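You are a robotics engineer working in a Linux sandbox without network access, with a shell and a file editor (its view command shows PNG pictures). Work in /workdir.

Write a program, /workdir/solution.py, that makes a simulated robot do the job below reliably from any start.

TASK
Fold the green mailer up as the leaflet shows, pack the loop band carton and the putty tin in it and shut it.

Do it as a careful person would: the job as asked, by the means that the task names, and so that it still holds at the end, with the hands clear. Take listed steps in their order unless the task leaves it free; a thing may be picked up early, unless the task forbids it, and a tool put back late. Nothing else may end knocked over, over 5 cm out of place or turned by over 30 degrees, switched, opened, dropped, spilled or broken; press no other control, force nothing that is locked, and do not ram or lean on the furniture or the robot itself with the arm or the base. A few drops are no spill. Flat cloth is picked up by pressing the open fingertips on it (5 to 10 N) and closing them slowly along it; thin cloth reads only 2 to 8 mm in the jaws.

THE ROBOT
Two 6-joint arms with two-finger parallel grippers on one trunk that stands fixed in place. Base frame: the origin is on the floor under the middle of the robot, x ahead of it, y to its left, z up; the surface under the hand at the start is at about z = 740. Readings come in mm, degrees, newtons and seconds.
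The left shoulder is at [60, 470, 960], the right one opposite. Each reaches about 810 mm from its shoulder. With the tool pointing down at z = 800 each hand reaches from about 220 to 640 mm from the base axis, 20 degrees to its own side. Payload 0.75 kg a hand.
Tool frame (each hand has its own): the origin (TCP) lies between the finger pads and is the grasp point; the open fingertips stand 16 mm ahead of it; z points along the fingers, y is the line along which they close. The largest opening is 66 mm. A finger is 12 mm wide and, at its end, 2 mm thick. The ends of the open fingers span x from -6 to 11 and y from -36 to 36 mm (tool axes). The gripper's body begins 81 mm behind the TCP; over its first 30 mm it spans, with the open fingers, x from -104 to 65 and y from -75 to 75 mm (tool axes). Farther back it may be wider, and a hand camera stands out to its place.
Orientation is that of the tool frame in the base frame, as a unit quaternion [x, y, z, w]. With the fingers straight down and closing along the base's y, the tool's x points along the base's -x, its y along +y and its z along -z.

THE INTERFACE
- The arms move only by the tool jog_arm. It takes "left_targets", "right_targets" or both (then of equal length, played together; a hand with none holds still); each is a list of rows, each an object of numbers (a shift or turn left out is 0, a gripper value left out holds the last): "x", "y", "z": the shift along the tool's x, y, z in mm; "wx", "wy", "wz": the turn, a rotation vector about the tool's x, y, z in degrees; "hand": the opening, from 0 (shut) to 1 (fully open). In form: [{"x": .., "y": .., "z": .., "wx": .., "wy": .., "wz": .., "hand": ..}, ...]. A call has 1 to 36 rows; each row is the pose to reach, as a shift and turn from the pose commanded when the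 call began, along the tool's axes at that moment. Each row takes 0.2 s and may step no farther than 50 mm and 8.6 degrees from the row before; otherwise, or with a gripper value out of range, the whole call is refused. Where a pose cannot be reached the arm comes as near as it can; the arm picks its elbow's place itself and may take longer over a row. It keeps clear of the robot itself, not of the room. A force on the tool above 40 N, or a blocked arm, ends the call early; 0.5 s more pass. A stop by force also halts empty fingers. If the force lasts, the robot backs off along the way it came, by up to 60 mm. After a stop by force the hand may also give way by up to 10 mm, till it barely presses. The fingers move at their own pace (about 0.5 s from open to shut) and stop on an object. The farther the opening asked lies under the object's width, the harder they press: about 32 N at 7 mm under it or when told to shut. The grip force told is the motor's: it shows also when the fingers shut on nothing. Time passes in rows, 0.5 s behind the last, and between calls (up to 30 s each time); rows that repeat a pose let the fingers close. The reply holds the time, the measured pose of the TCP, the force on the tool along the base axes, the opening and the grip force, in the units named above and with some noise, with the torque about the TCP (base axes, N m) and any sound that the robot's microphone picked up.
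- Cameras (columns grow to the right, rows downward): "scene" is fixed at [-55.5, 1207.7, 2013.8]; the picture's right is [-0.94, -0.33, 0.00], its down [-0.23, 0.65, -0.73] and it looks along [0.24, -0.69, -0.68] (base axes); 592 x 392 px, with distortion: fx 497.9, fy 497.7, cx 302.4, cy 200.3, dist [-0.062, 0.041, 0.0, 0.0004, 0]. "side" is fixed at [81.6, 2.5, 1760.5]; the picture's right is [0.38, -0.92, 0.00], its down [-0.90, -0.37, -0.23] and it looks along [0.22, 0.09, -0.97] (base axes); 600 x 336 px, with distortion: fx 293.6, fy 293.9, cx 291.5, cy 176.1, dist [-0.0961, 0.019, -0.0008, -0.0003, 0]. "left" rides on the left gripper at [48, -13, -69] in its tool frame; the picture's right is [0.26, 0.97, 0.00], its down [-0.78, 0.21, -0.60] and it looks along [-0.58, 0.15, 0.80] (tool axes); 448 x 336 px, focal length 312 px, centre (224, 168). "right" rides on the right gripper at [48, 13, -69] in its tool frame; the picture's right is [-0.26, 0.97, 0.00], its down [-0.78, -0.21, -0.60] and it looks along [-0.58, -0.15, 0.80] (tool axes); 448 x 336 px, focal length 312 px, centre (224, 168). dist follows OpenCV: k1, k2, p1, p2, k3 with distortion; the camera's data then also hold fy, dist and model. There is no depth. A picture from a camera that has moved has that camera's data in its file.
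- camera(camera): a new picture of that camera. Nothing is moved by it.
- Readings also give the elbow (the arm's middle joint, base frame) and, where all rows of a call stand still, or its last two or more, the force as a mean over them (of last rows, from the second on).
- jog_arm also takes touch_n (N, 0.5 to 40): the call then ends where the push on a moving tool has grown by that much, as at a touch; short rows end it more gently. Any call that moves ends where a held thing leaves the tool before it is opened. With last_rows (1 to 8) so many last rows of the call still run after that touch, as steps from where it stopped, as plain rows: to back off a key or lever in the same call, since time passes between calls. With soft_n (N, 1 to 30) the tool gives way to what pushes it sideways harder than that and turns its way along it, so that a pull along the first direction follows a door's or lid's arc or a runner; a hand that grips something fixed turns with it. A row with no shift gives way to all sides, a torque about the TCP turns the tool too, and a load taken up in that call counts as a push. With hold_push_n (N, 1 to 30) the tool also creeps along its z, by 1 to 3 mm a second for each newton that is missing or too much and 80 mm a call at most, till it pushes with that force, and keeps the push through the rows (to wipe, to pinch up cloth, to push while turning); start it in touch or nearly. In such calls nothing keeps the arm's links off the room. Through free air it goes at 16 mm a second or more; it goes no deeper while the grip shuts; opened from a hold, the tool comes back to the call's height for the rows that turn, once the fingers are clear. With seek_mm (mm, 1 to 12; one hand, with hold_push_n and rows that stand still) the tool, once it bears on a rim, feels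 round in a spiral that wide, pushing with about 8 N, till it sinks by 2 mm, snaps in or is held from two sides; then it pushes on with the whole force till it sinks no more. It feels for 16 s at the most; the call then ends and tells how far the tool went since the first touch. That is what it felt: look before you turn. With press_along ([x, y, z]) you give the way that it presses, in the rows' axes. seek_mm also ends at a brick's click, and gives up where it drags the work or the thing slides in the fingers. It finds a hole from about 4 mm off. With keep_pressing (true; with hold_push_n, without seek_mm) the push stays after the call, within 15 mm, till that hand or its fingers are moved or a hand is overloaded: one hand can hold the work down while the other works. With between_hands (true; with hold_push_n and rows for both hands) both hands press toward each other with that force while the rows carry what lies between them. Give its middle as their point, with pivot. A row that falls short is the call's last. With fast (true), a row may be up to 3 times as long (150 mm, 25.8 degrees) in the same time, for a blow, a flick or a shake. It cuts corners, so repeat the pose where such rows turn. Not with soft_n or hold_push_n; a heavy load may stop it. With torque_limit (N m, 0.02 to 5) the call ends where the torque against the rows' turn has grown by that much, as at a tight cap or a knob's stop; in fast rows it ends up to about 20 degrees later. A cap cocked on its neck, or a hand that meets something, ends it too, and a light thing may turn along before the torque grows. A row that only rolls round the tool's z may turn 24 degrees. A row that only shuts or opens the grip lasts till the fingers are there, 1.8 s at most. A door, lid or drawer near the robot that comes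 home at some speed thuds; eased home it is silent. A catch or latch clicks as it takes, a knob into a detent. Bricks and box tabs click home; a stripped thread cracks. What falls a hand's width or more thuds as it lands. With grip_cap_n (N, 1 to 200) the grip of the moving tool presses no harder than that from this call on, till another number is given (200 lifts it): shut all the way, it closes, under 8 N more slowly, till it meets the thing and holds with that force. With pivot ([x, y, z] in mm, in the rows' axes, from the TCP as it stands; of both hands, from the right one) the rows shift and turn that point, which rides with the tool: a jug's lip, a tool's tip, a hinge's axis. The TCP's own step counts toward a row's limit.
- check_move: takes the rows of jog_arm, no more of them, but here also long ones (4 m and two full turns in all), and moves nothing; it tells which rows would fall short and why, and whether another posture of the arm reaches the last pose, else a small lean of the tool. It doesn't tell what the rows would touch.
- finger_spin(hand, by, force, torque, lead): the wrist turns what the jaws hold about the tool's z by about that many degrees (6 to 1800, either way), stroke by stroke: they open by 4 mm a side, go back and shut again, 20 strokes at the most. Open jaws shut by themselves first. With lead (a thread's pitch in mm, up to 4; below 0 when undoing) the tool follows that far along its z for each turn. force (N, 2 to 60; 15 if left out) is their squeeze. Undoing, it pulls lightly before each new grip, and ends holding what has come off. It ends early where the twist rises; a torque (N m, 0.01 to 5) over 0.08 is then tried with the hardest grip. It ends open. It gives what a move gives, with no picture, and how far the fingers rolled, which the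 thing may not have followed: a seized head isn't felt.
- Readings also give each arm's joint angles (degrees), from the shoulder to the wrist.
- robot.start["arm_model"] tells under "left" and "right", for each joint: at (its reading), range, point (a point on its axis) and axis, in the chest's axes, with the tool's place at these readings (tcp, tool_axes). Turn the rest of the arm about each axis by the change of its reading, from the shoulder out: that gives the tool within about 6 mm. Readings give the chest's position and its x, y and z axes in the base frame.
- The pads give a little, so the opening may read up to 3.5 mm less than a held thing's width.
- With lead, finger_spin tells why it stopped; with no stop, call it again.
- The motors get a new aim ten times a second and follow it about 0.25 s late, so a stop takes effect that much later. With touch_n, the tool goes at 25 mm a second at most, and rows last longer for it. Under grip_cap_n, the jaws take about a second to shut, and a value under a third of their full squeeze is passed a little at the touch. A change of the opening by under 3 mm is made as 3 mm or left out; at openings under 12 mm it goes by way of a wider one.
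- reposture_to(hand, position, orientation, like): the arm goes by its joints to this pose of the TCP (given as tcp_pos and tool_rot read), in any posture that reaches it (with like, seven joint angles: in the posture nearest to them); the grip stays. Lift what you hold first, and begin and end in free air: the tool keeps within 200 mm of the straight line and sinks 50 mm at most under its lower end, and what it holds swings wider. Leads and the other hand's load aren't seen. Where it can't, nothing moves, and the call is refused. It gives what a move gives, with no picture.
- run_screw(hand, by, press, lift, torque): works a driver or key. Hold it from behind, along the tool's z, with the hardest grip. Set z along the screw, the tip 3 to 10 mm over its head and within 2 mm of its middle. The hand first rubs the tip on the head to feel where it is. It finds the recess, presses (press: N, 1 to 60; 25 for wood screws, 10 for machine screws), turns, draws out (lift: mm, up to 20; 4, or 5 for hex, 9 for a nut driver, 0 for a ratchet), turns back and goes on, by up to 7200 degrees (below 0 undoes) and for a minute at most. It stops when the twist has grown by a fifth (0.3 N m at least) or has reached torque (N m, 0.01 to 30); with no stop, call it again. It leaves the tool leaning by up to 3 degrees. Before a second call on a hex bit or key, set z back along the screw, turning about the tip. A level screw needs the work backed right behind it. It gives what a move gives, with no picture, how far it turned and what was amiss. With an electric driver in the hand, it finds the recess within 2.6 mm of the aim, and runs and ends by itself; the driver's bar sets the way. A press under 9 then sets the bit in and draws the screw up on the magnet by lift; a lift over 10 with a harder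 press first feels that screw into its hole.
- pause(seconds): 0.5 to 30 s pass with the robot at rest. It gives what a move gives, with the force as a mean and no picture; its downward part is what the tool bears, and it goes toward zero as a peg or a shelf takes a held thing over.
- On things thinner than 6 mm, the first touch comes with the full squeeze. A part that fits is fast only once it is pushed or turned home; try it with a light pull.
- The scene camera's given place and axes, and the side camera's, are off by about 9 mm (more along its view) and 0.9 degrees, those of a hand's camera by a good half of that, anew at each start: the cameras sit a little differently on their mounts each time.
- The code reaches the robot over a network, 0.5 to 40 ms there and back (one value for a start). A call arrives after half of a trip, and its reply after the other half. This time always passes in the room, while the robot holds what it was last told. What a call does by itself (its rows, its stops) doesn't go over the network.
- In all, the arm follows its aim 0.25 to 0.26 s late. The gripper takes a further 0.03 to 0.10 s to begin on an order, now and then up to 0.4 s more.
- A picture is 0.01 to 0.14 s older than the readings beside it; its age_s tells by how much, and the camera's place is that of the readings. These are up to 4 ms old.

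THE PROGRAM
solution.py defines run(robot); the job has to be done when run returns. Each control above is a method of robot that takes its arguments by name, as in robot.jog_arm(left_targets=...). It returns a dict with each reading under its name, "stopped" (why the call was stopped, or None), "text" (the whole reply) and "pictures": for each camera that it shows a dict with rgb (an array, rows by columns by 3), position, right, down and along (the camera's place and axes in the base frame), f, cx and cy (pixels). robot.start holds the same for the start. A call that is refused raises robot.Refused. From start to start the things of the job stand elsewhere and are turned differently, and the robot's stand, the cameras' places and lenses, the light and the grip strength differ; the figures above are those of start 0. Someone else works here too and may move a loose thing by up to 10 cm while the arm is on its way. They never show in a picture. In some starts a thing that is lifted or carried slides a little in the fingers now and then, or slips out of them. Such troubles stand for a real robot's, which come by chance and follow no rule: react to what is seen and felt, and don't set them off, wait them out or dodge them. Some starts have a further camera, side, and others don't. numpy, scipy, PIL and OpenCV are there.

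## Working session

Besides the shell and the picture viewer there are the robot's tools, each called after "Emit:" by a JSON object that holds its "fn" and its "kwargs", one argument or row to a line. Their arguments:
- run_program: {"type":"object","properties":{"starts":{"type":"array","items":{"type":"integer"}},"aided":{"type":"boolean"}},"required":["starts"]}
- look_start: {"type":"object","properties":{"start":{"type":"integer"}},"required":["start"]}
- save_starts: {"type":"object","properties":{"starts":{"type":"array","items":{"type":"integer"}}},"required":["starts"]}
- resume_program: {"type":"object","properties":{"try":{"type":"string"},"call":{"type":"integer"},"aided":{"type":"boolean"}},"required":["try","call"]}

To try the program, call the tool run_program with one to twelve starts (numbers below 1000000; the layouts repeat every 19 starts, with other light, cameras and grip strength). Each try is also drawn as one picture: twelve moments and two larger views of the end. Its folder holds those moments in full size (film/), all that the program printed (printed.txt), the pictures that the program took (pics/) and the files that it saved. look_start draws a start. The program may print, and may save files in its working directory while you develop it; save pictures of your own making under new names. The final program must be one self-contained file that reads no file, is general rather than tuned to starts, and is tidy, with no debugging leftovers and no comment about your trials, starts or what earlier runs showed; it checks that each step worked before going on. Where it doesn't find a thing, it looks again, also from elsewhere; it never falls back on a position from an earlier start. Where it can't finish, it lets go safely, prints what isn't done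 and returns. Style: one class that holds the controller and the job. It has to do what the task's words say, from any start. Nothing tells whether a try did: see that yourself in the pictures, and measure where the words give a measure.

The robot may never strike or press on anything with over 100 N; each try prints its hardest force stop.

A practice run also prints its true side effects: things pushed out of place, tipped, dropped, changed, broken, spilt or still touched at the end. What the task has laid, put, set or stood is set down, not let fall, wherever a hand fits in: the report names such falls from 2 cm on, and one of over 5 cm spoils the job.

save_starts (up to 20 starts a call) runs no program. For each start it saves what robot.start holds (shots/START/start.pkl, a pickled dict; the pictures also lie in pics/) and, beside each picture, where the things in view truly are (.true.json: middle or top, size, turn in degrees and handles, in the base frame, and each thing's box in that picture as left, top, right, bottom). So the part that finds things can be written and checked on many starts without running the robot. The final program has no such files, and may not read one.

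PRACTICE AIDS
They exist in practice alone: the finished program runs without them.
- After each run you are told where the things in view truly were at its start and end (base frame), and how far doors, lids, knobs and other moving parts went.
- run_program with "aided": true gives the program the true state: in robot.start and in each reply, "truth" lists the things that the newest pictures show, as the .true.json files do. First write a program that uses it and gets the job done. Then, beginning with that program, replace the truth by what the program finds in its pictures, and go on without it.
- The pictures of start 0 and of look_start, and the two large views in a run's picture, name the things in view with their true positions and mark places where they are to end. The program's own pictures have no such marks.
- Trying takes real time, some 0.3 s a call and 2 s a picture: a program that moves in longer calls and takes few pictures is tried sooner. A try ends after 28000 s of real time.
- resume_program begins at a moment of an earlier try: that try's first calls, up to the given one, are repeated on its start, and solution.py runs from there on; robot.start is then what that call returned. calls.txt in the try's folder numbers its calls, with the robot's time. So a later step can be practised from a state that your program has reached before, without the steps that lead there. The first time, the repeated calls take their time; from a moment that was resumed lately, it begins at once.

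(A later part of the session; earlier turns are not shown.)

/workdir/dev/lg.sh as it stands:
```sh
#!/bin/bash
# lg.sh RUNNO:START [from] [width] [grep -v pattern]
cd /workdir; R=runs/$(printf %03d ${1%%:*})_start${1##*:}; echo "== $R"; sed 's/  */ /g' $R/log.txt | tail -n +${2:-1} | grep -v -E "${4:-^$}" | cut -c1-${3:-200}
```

Emit:
{"fn": "run_program", "kwargs": {
  "starts": [3,7,11,14],
  "aided": true
}}

```text
start 3: the program ran to its end; ended at 402 s after 210 calls; force stops 0; side effects: pack box front is still touched; picture: runs/064_start3/film.png
truly, at the start (base frame, mm): green mailer middle [319.0, 31.0, 741.0], turned -70.0 degrees; loop band carton middle [475.0, 318.0, 749.0], turned -75.0 degrees; green mailer inside top [323.0, 32.0, 743.0], turned -70.0 degrees; putty tin middle [238.0, -265.0, 749.0], turned -142.0 degrees; green mailer right front ear middle [274.0, -115.0, 741.0], turned to -0.0 degrees (shut 90.0, open 0.0); green mailer front wall middle [232.0, -1.0, 741.0], turned to 0.0 degrees (shut 90.0, open 0.0); green mailer right outer wall middle [363.0, -91.0, 741.0], turned to 0.0 degrees (shut 90.0, open 0.0); green mailer right wall top middle [375.0, -124.0, 741.0], turned to 0.0 degrees (shut 90.0, open 0.0); green mailer right inner wall middle [387.0, -156.0, 741.0], turned to 0.0 degrees (shut 90.0, open 0.0); green mailer right back ear middle [447.0, -53.0, 741.0], turned to 0.0 degrees (shut 90.0, open 0.0); green mailer back wall middle [406.0, 63.0, 741.0], turned to -0.0 degrees (shut 90.0, open 0.0); green mailer left outer wall middle [274.0, 153.0, 741.0], turned to 0.0 degrees (shut 90.0, open 0.0); green mailer left back ear middle [363.0, 177.0, 741.0], turned to 0.0 degrees (shut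 90.0, open 0.0); green mailer left wall top middle [262.0, 186.0, 741.0], turned to 0.0 degrees (shut 90.0, open 0.0); green mailer left front ear middle [191.0, 115.0, 741.0], turned to -0.0 degrees (shut 90.0, open 0.0); green mailer left inner wall middle [251.0, 218.0, 741.0], turned to 0.0 degrees (shut 90.0, open 0.0)
truly, at the end (base frame, mm): green mailer middle [418.0, 0.0, 741.0], turned -91.0 degrees; loop band carton middle [284.0, 362.0, 749.0], turned 0.0 degrees; green mailer inside top [422.0, 0.0, 743.0], turned -91.0 degrees; putty tin middle [587.0, -264.0, 749.0], turned -173.0 degrees; green mailer front wall middle [379.0, 0.0, 764.0], turned to 134.9 degrees (shut 90.0, open 0.0); green mailer right outer wall middle [416.0, -130.0, 742.0], turned to 0.0 degrees (shut 90.0, open 0.0); green mailer right back ear middle [494.0, -121.0, 770.0], turned to -27.2 degrees (shut 90.0, open 0.0); green mailer right wall top middle [416.0, -165.0, 742.0], turned to 0.4 degrees (shut 90.0, open 0.0); green mailer right front ear middle [376.0, -122.0, 763.0], turned to -1.0 degrees (shut 90.0, open 0.0); green mailer right lid wing middle [493.0, -112.0, 865.0], turned to -0.3 degrees (shut 90.0, open 0.0); green mailer right inner wall middle [415.0, -200.0, 742.0], turned to -0.1 degrees (shut 90.0, open 0.0); green mailer back wall middle [483.0, -1.0, 773.0], turned to 83.3 degrees (shut 90.0, open 0.0); green mailer lid middle [494.0, -1.0, 864.0], turned to -0.2 degrees (shut 90.0, open 0.0); green mailer left front ear middle [379.0, 123.0, 763.0], turned to -1.0 degrees (shut 90.0, open 0.0); green mailer left outer wall middle [420.0, 130.0, 742.0], turned to 0.0 degrees (shut 90.0, open 0.0); green mailer tuck flap middle [505.0, -2.0, 951.0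], turned to 0.4 degrees (shut 90.0, open 0.0)
truly, parts that move: green mailer right front ear turns from 90 (shut) to 0 (open) degrees: -0 at the start, -1 to 2.2 on the way, -1 at the end; green mailer front wall turns from 90 (shut) to 0 (open) degrees: 0 at the start, 0 to 134.9 on the way, 134.9 at the end; green mailer right outer wall turns from 90 (shut) to 0 (open) degrees: 0 at the start, -0.1 to 2.3 on the way, 0 at the end; green mailer right wall top turns from 90 (shut) to 0 (open) degrees: 0 at the start, 0 to 0.9 on the way, 0.4 at the end; green mailer right inner wall turns from 90 (shut) to 0 (open) degrees: 0 at the start, -0.1 to 0 on the way, -0.1 at the end; green mailer right back ear turns from 90 (shut) to 0 (open) degrees: 0 at the start, -52.8 to 1.3 on the way, -27.2 at the end; green mailer back wall turns from 90 (shut) to 0 (open) degrees: -0 at the start, -0.1 to 154.4 on the way, 83.3 at the end; green mailer left outer wall turns from 90 (shut) to 0 (open) degrees: 0 at the start, 0 to 0.8 on the way, 0 at the end

start 7: the program ran to its end; ended at 900 s after 434 calls; force stops 1, the hardest at 40 N; side effects: pack putty was dropped, not set down; putty tin was let fall 5 cm into its place; picture: runs/064_start7/film.png
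truly, at the start (base frame, mm): green mailer middle [256.0, 30.0, 741.0], turned -66.0 degrees; loop band carton middle [318.0, 348.0, 749.0], turned 154.0 degrees; green mailer inside top [260.0, 31.0, 743.0], turned -66.0 degrees; putty tin middle [349.0, -255.0, 749.0], turned 149.0 degrees; green mailer right wall top middle [324.0, -121.0, 741.0], turned to 0.0 degrees (shut 90.0, open 0.0); green mailer right outer wall middle [310.0, -89.0, 741.0], turned to 0.0 degrees (shut 90.0, open 0.0); green mailer right inner wall middle [338.0, -152.0, 741.0], turned to 0.0 degrees (shut 90.0, open 0.0); green mailer right back ear middle [390.0, -44.0, 741.0], turned to 0.0 degrees (shut 90.0, open 0.0); green mailer right front ear middle [223.0, -120.0, 741.0], turned to -0.0 degrees (shut 90.0, open 0.0); green mailer back wall middle [341.0, 68.0, 741.0], turned to -0.0 degrees (shut 90.0, open 0.0); green mailer right lid wing middle [470.0, 5.0, 741.0], turned to 0.0 degrees (shut 90.0, open 0.0); green mailer front wall middle [172.0, -8.0, 741.0], turned to 0.0 degrees (shut 90.0, open 0.0); green mailer left outer wall middle [203.0, 148.0, 741.0], turned to 0.0 degrees (shut 90.0, open 0.0); green mailer left back ear middle [289.0, 179.0, 741.0], turned to 0.0 degrees (shut 90.0, open 0.0); green mailer lid middle [424.0, 106.0, 741.0], turned to -0.0 degrees (shut 90.0, open 0.0); green mailer left wall top middle [188.0, 180.0, 741.0], turned to 0.0 degrees (shut 90.0, open 0.0)
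truly, at the end (base frame, mm): green mailer middle [330.0, 90.0, 742.0], turned -85.0 degrees; loop band carton middle [337.0, 126.0, 753.0], turned 5.0 degrees; green mailer inside top [334.0, 90.0, 743.0], turned -85.0 degrees; putty tin middle [420.0, -27.0, 749.0], turned 124.0 degrees; green mailer right lid wing middle [363.0, -18.0, 851.0], turned to -1.3 degrees (shut 90.0, open 0.0); green mailer right wall top middle [339.0, -5.0, 804.0], turned to 95.0 degrees (shut 90.0, open 0.0); green mailer right back ear middle [373.0, -1.0, 772.0], turned to 89.5 degrees (shut 90.0, open 0.0); green mailer right outer wall middle [339.0, -8.0, 773.0], turned to 89.6 degrees (shut 90.0, open 0.0); green mailer right inner wall middle [338.0, -1.0, 773.0], turned to 84.6 degrees (shut 90.0, open 0.0); green mailer lid middle [352.0, 92.0, 849.0], turned to 42.2 degrees (shut 90.0, open 0.0); green mailer right front ear middle [305.0, -8.0, 772.0], turned to 89.5 degrees (shut 90.0, open 0.0); green mailer back wall middle [392.0, 96.0, 773.0], turned to 89.2 degrees (shut 90.0, open 0.0); green mailer tuck flap middle [294.0, 87.0, 915.0], turned to 0.9 degrees (shut 90.0, open 0.0); green mailer front wall middle [269.0, 84.0, 773.0], turned to 89.9 degrees (shut 90.0, open 0.0); green mailer left wall top middle [321.0, 185.0, 805.0], turned to 82.9 degrees (shut 90.0, open 0.0); green mailer left lid wing middle [344.0, 202.0, 852.0], turned to -8.2 degrees (shut 90.0, open 0.0)
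truly, parts that move: green mailer right wall top turns from 90 (shut) to 0 (open) degrees: 0 at the start, 0 to 95.5 on the way, 95 at the end; green mailer right outer wall turns from 90 (shut) to 0 (open) degrees: 0 at the start, -0.1 to 90.4 on the way, 89.6 at the end; green mailer right inner wall turns from 90 (shut) to 0 (open) degrees: 0 at the start, -0.1 to 110.8 on the way, 84.6 at the end; green mailer right back ear turns from 90 (shut) to 0 (open) degrees: 0 at the start, -58.9 to 146.1 on the way, 89.5 at the end; green mailer right front ear turns from 90 (shut) to 0 (open) degrees: -0 at the start, -38.3 to 140.9 on the way, 89.5 at the end; green mailer back wall turns from 90 (shut) to 0 (open) degrees: -0 at the start, -0 to 156.2 on the way, 89.2 at the end; green mailer right lid wing turns from 90 (shut) to 0 (open) degrees: 0 at the start, -11.7 to 1.3 on the way, -1.3 at the end; green mailer front wall turns from 90 (shut) to 0 (open) degrees: 0 at the start, 0 to 150.8 on the way, 89.9 at the end

start 11: the program ran to its end; ended at 142 s after 97 calls; force stops 0; side effects: none; picture: runs/064_start11/film.png
truly, at the start (base frame, mm): green mailer middle [296.0, -4.0, 741.0], turned -88.0 degrees; loop band carton middle [330.0, 305.0, 749.0], turned 8.0 degrees; green mailer inside top [300.0, -4.0, 743.0], turned -88.0 degrees; putty tin middle [463.0, -272.0, 749.0], turned -71.0 degrees; green mailer left outer wall middle [290.0, 126.0, 741.0], turned to 0.0 degrees (shut 90.0, open 0.0); green mailer left wall top middle [289.0, 161.0, 741.0], turned to 0.0 degrees (shut 90.0, open 0.0); green mailer left inner wall middle [287.0, 195.0, 741.0], turned to 0.0 degrees (shut 90.0, open 0.0); green mailer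 left back ear middle [382.0, 122.0, 741.0], turned to 0.0 degrees (shut 90.0, open 0.0); green mailer left front ear middle [199.0, 115.0, 741.0], turned to -0.0 degrees (shut 90.0, open 0.0); green mailer right outer wall middle [301.0, -134.0, 741.0], turned to 0.0 degrees (shut 90.0, open 0.0); green mailer right wall top middle [303.0, -168.0, 741.0], turned to 0.0 degrees (shut 90.0, open 0.0); green mailer right back ear middle [393.0, -122.0, 741.0], turned to 0.0 degrees (shut 90.0, open 0.0); green mailer right inner wall middle [304.0, -203.0, 741.0], turned to 0.0 degrees (shut 90.0, open 0.0); green mailer back wall middle [389.0, 0.0, 741.0], turned to -0.0 degrees (shut 90.0, open 0.0); green mailer left lid wing middle [476.0, 114.0, 741.0], turned to 0.0 degrees (shut 90.0, open 0.0); green mailer right front ear middle [210.0, -130.0, 741.0], turned to -0.0 degrees (shut 90.0, open 0.0)
truly, at the end (base frame, mm): green mailer middle [296.0, -4.0, 741.0], turned -88.0 degrees; loop band carton middle [330.0, 305.0, 749.0], turned 8.0 degrees; green mailer inside top [300.0, -4.0, 743.0], turned -88.0 degrees; putty tin middle [463.0, -272.0, 749.0], turned -71.0 degrees; thumb nut middle [400.0, 375.0, 747.0], turned 180.0 degrees; thumb nut middle [400.0, 435.0, 747.0], turned 180.0 degrees; thumb nut middle [460.0, 375.0, 747.0], turned 180.0 degrees; thumb nut middle [460.0, 435.0, 747.0], turned 180.0 degrees; cover rail middle [430.0, 504.0, 744.0], turned 0.0 degrees; cover rail middle [430.0, 560.0, 744.0], turned 0.0 degrees; green mailer right inner wall middle [304.0, -203.0, 741.0], turned to 0.0 degrees (shut 90.0, open 0.0); green mailer left inner wall middle [287.0, 195.0, 741.0], turned to 0.0 degrees (shut 90.0, open 0.0); green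 mailer right wall top middle [303.0, -168.0, 741.0], turned to 0.0 degrees (shut 90.0, open 0.0); green mailer left wall top middle [289.0, 161.0, 741.0], turned to 0.0 degrees (shut 90.0, open 0.0); green mailer right outer wall middle [301.0, -134.0, 741.0], turned to 0.0 degrees (shut 90.0, open 0.0); green mailer left outer wall middle [290.0, 126.0, 741.0], turned to 0.0 degrees (shut 90.0, open 0.0)
truly, parts that move: green mailer left outer wall turns from 90 (shut) to 0 (open) degrees: 0 at the start, 0 to 0 on the way, 0 at the end; green mailer left wall top turns from 90 (shut) to 0 (open) degrees: 0 at the start, 0 to 0 on the way, 0 at the end; green mailer left inner wall turns from 90 (shut) to 0 (open) degrees: 0 at the start, 0 to 0 on the way, 0 at the end; green mailer left back ear turns from 90 (shut) to 0 (open) degrees: 0 at the start, 0 to 0 on the way, 0 at the end; green mailer left front ear turns from 90 (shut) to 0 (open) degrees: -0 at the start, -0 to -0 on the way, -0 at the end; green mailer right outer wall turns from 90 (shut) to 0 (open) degrees: 0 at the start, 0 to 0 on the way, 0 at the end; green mailer right wall top turns from 90 (shut) to 0 (open) degrees: 0 at the start, 0 to 0 on the way, 0 at the end; green mailer right back ear turns from 90 (shut) to 0 (open) degrees: 0 at the start, 0 to 0 on the way, 0 at the end

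start 14: the program ran to its end; ended at 757 s after 348 calls; force stops 0; side effects: none; picture: runs/064_start14/film.png
truly, at the start (base frame, mm): green mailer middle [281.0, 88.0, 741.0], turned -109.0 degrees; loop band carton middle [303.0, 402.0, 749.0], turned -133.0 degrees; green mailer inside top [285.0, 87.0, 743.0], turned -109.0 degrees; putty tin middle [317.0, -344.0, 749.0], turned 56.0 degrees; thumb nut middle [460.0, 475.0, 747.0], turned 180.0 degrees; thumb nut middle [400.0, 475.0, 747.0], turned 180.0 degrees; green mailer left inner wall middle [347.0, 277.0, 741.0], turned to 0.0 degrees (shut 90.0, open 0.0); thumb nut middle [460.0, 535.0, 747.0], turned 180.0 degrees; thumb nut middle [400.0, 535.0, 747.0], turned 180.0 degrees; green mailer left wall top middle [335.0, 244.0, 741.0], turned to 0.0 degrees (shut 90.0, open 0.0); green mailer right back ear middle [328.0, -57.0, 741.0], turned to 0.0 degrees (shut 90.0, open 0.0); green mailer right wall top middle [228.0, -67.0, 741.0], turned to 0.0 degrees (shut 90.0, open 0.0); green mailer right outer wall middle [239.0, -35.0, 741.0], turned to 0.0 degrees (shut 90.0, open 0.0); green mailer right inner wall middle [216.0, -100.0, 741.0], turned to 0.0 degrees (shut 90.0, open 0.0); green mailer left back ear middle [408.0, 174.0, 741.0], turned to 0.0 degrees (shut 90.0, open 0.0); green mailer left outer wall middle [324.0, 211.0, 741.0], turned to 0.0 degrees (shut 90.0, open 0.0)
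truly, at the end (base frame, mm): green mailer middle [406.0, -6.0, 741.0], turned -91.0 degrees; loop band carton middle [409.0, 34.0, 752.0], turned 3.0 degrees; green mailer inside top [410.0, -6.0, 743.0], turned -91.0 degrees; putty tin middle [396.0, -39.0, 752.0], turned 115.0 degrees; thumb nut middle [400.0, 475.0, 747.0], turned 180.0 degrees; thumb nut middle [460.0, 475.0, 747.0], turned 180.0 degrees; cover rail middle [430.0, 604.0, 744.0], turned 0.0 degrees; green mailer right wall top middle [405.0, -101.0, 805.0], turned to 81.3 degrees (shut 90.0, open 0.0); green mailer left wall top middle [407.0, 90.0, 805.0], turned to 80.3 degrees (shut 90.0, open 0.0); cover rail middle [430.0, 660.0, 744.0], turned 0.0 degrees; green mailer right outer wall middle [405.0, -104.0, 773.0], turned to 89.7 degrees (shut 90.0, open 0.0); green mailer right inner wall middle [405.0, -97.0, 775.0], turned to 98.6 degrees (shut 90.0, open 0.0); green mailer right lid wing middle [406.0, -93.0, 779.0], turned to 88.4 degrees (shut 90.0, open 0.0); green mailer left front ear middle [373.0, 90.0, 772.0], turned to 89.5 degrees (shut 90.0, open 0.0); green mailer left outer wall middle [407.0, 93.0, 773.0], turned to 89.6 degrees (shut 90.0, open 0.0); green mailer right back ear middle [439.0, -101.0, 771.0], turned to 89.6 degrees (shut 90.0, open 0.0)
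truly, parts that move: green mailer left inner wall turns from 90 (shut) to 0 (open) degrees: 0 at the start, 0 to 110.5 on the way, 99 at the end; green mailer left wall top turns from 90 (shut) to 0 (open) degrees: 0 at the start, -0.1 to 98.3 on the way, 80.3 at the end; green mailer right back ear turns from 90 (shut) to 0 (open) degrees: 0 at the start, -61 to 149.6 on the way, 89.6 at the end; green mailer right wall top turns from 90 (shut) to 0 (open) degrees: 0 at the start, 0 to 94.5 on the way, 81.3 at the end; green mailer right outer wall turns from 90 (shut) to 0 (open) degrees: 0 at the start, -0.1 to 90.4 on the way, 89.7 at the end; green mailer right inner wall turns from 90 (shut) to 0 (open) degrees: 0 at the start, -0.1 to 111.5 on the way, 98.6 at the end; green mailer left back ear turns from 90 (shut) to 0 (open) degrees: 0 at the start, -61 to 144.8 on the way, 89.6 at the end; green mailer left outer wall turns from 90 (shut) to 0 (open) degrees: 0 at the start, -0.1 to 90.4 on the way, 89.6 at the end
```

```bash
cd /workdir; ls; wc -l src/*.py; bash dev/lg.sh 64:11 0 200 | tail -40
```

```text
__pycache__
dev
pics
runs
shots
solution.py
src
start0
  382 src/a_head.py
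  198 src/b_arm.py
  190 src/c_calib.py
  135 src/c_see.py
  334 src/d_fold.py
   83 src/e_shut.py
  196 src/f_pack.py
   71 src/g_job.py
 1589 total
== runs/064_start11
5 blank 294.00,-8.00,2.00 0.91
30 blank 294.00,-8.00,2.00 0.91
55 blank 294.00,-8.00,2.00 0.91
80 blank 294.00,-8.00,2.00 0.91
97 Traceback (most recent call last):
 File "solution.py", line 1649, in run
 try: main(d)
 ~~~~^^^
 File "solution.py", line 1728, in main
 d.tag=name; step(); d.snap(name)
 ~~~~^^
 File "solution.py", line 744, in survey
 raise Failed('the flat mailer was not found')
<run_path>.Failed: the flat mailer was not found
```

```bash
cd /workdir; bash dev/lg.sh 64:3 0 200 | tail -30; echo ------; bash dev/lg.sh 64:7 0 200 | tail -40
```

```text
139 pry 6.27 11.62,4.70,0.92 @404,1,741 y-4 t0 BW:87.9 FW:6.5 RBE:-27.4
147 chink 5.00 @404,1,741 y-4 t0 BW:87.9 FW:9.3 RBE:-27.4
150 pry 12.07 -0.94,2.09,-4.71 @407,1,742 y-5 t0 BW:87.7 FW:45 RBE:-27.4
151 pried @407,1,741 y-5 t0 BW:87.7 FW:18.4 LBE:-27.4 RBE:-27.4
156 swept @409,2,741 y-6 t0 BW:87.7 FW:124.7 RBE:-27.4
159 crushed @456,9,741 y1 t0 BW:85.1 FW:63.7 LBE:-27.4 RBE:-27.3
165 LOC 462,11,2 d 1.1,0.5,-0.3 sh 0.84 FW=64(64) LFE=0(1) RFE=1(1)
173 LOC 421,-1,-1 d -0.0,1.0,0.1 sh 0.88 
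181 chink 3.00 @417,-2,741 y-1 t0 BW:83.3 FW:60 RBE:-27.2
184 pry 20.48 8.49,3.80,0.54 @417,-1,741 y-1 t0 BW:83.3 FW:66.4 LLW:-4.3 RBE:-27.2
190 chink 3.00 @417,-1,741 y-1 t0 BW:83.3 FW:63.7 RBE:-27.2
193 pry 21.28 9.04,4.02,0.65 @417,-1,741 y-1 t0 BW:83.3 FW:67.6 LLW:-4.3 RBE:-27.2
199 chink 3.00 @417,-1,741 y-1 t0 BW:83.3 FW:63.7 RBE:-27.2
202 pry 20.51 9.07,4.14,1.05 @417,-1,741 y-1 t0 BW:83.3 FW:66.7 LLW:-4.3 RBE:-27.2
203 pried @417,-1,741 y-1 t0 BW:83.3 FW:63.7 LBE:-27.3 RBE:-27.2
208 swept @418,0,741 y-1 t0 BW:83.3 FW:134.4 RBE:-27.2
210 e)
 ~~~~^^
 File "solution.py", line 1544, in make_front
 self.raise_front()
 ~~~~~~~~~~~~~~~~^^
 File "solution.py", line 1131, in raise_front
 self.move(left=[pusher(angle, 10) for angle in (145, 155, 164)], speed=20, rest=2)
 ~~~~~~~~~^^^^^^^^^^^^^^^^^^^^^^^^^^^^^^^^^^^^^^^^^^^^^^^^^^^^^^^^^^^^^^^^^^^^^^^^^
 File "solution.py", line 503, in move
 plan = {hand: self.motor_rows(hand, poses) for hand, poses in rows.items()}
 ~~~~~~~~~~~~~~~^^^^^^^^^^^^^
 File "solution.py", line 521, in motor_rows
 raise Failed(f'the {hand} hand cannot reach {np.round(pose.p).tolist()}')
<run_path>.Failed: the left hand cannot reach [423.0, -51.0, 768.0]
------
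352 peek 288.60,421.14,740.00,0.92 0.82 grip 288.12,420.99,740.00,180.00 22 402.81,31.46,743.00,0.22 T 285,420,749 y-180 t0
355 gripped 48.40 19.00
358 slid -2.59,0.00,1.30,1.90 0.60
359 carried True 1.09,-0.95,1.11 T 394,29,754 y0 t0
365 LOC 393,-3,-1 d 0.9,1.8,-0.1 sh 0.82 LWT=90(80) LIW=90(100) RWT=90(80) RIW=90(99)
368 look loop band carton 400.09,32.41,743.00,0.00 0.67 T 393,31,752 y0 t0
368 packed -44.54,9.91,3.00 56.54,62.11,22.00
371 look putty tin 590.95,-259.97,740.00,0.00 0.83 T 581,-265,749 y149 t0
373 peek 591.62,-260.74,740.00,0.00 0.67 grip 590.95,-259.97,740.00,330.00 10 382.50,-39.22,743.00,-1.27 T 581,-265,749 y149 t0
376 gripped 54.10 19.40
380 packed r -10,-36,8 e 2.9,17.3,55.6 F -5,-7,-1 g54 stopped in row 10 (right hand): the force on the tool passed its limit at 40 N (the readings are from after th @293,81,746 y-27 t4 BW:90.5 FW:89.3
380 carried True 3.30,17.22,55.60 T 377,-25,809 y178 t5
386 LOC 302,83,-26 d 0.7,1.3,-0.7 sh 0.64 L=4(10) LWT=90(80) LIW=90(100) RWT=90(80) RIW=90(99)
389 look putty tin 390.89,-19.16,740.00,0.00 0.85 T 383,-21,749 y139 t0
389 packed 96.56,-81.01,0.00 152.42,-25.15,19.00
391 look putty tin 391.12,-19.21,740.00,0.00 0.84 T 383,-21,749 y139 t0
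393 peek 390.87,-18.97,740.00,0.00 0.87 grip 391.12,-19.21,740.00,0.00 10 308.83,119.72,743.00,-25.90 T 383,-21,749 y139 t0
400 look putty tin 390.96,-19.22,740.00,0.00 0.67 T 383,-21,749 y139 t0
402 peek 401.86,-19.09,740.00,0.00 0.62 grip 390.96,-19.22,740.00,0.00 10 308.83,119.72,743.00,-25.90 T 393,-22,750 y136 t0
409 look putty tin 413.49,-20.78,740.00,0.00 0.77 T 405,-22,749 y133 t0
411 peek 413.19,-19.57,740.00,0.00 0.90 grip 413.49,-20.78,740.00,0.00 10 308.83,119.72,743.00,-25.90 T 405,-22,749 y133 t0
418 look putty tin 426.14,-22.38,740.00,0.00 0.88 T 418,-25,749 y125 t0
420 peek 426.11,-22.64,740.00,0.00 0.93 grip 426.14,-22.38,740.00,0.00 10 308.83,119.72,743.00,-25.90 T 418,-25,749 y125 t0
427 look putty tin 427.43,-23.64,740.00,0.00 0.86 T 419,-26,749 y124 t0
429 peek 427.55,-23.60,740.00,0.00 0.90 grip 427.43,-23.64,740.00,0.00 10 308.83,119.72,743.00,-25.90 T 419,-26,749 y124 t0
434 e "solution.py", line 1728, in main
 d.tag=name; step(); d.snap(name)
 ~~~~^^
 File "solution.py", line 1589, in <lambda>
 ('packed', lambda: [self.pack(item) for item in (CARTON, TIN)]), ('shut', self.shut), ('end', self.park)]
 ~~~~~~~~~^^^^^^
 File "solution.py", line 1509, in pack
 if self.carry(item, berths, 92) is None:
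 ~~~~~~~~~~^^^^^^^^^^^^^^^^^^
 File "solution.py", line 1442, in carry
 hand, tilt, goal = self.take(item, goals)
 ~~~~~~~~~^^^^^^^^^^^^^
 File "solution.py", line 1425, in take
 raise Failed(f'the {item.name} could not be gripped')
<run_path>.Failed: the putty tin could not be gripped
```

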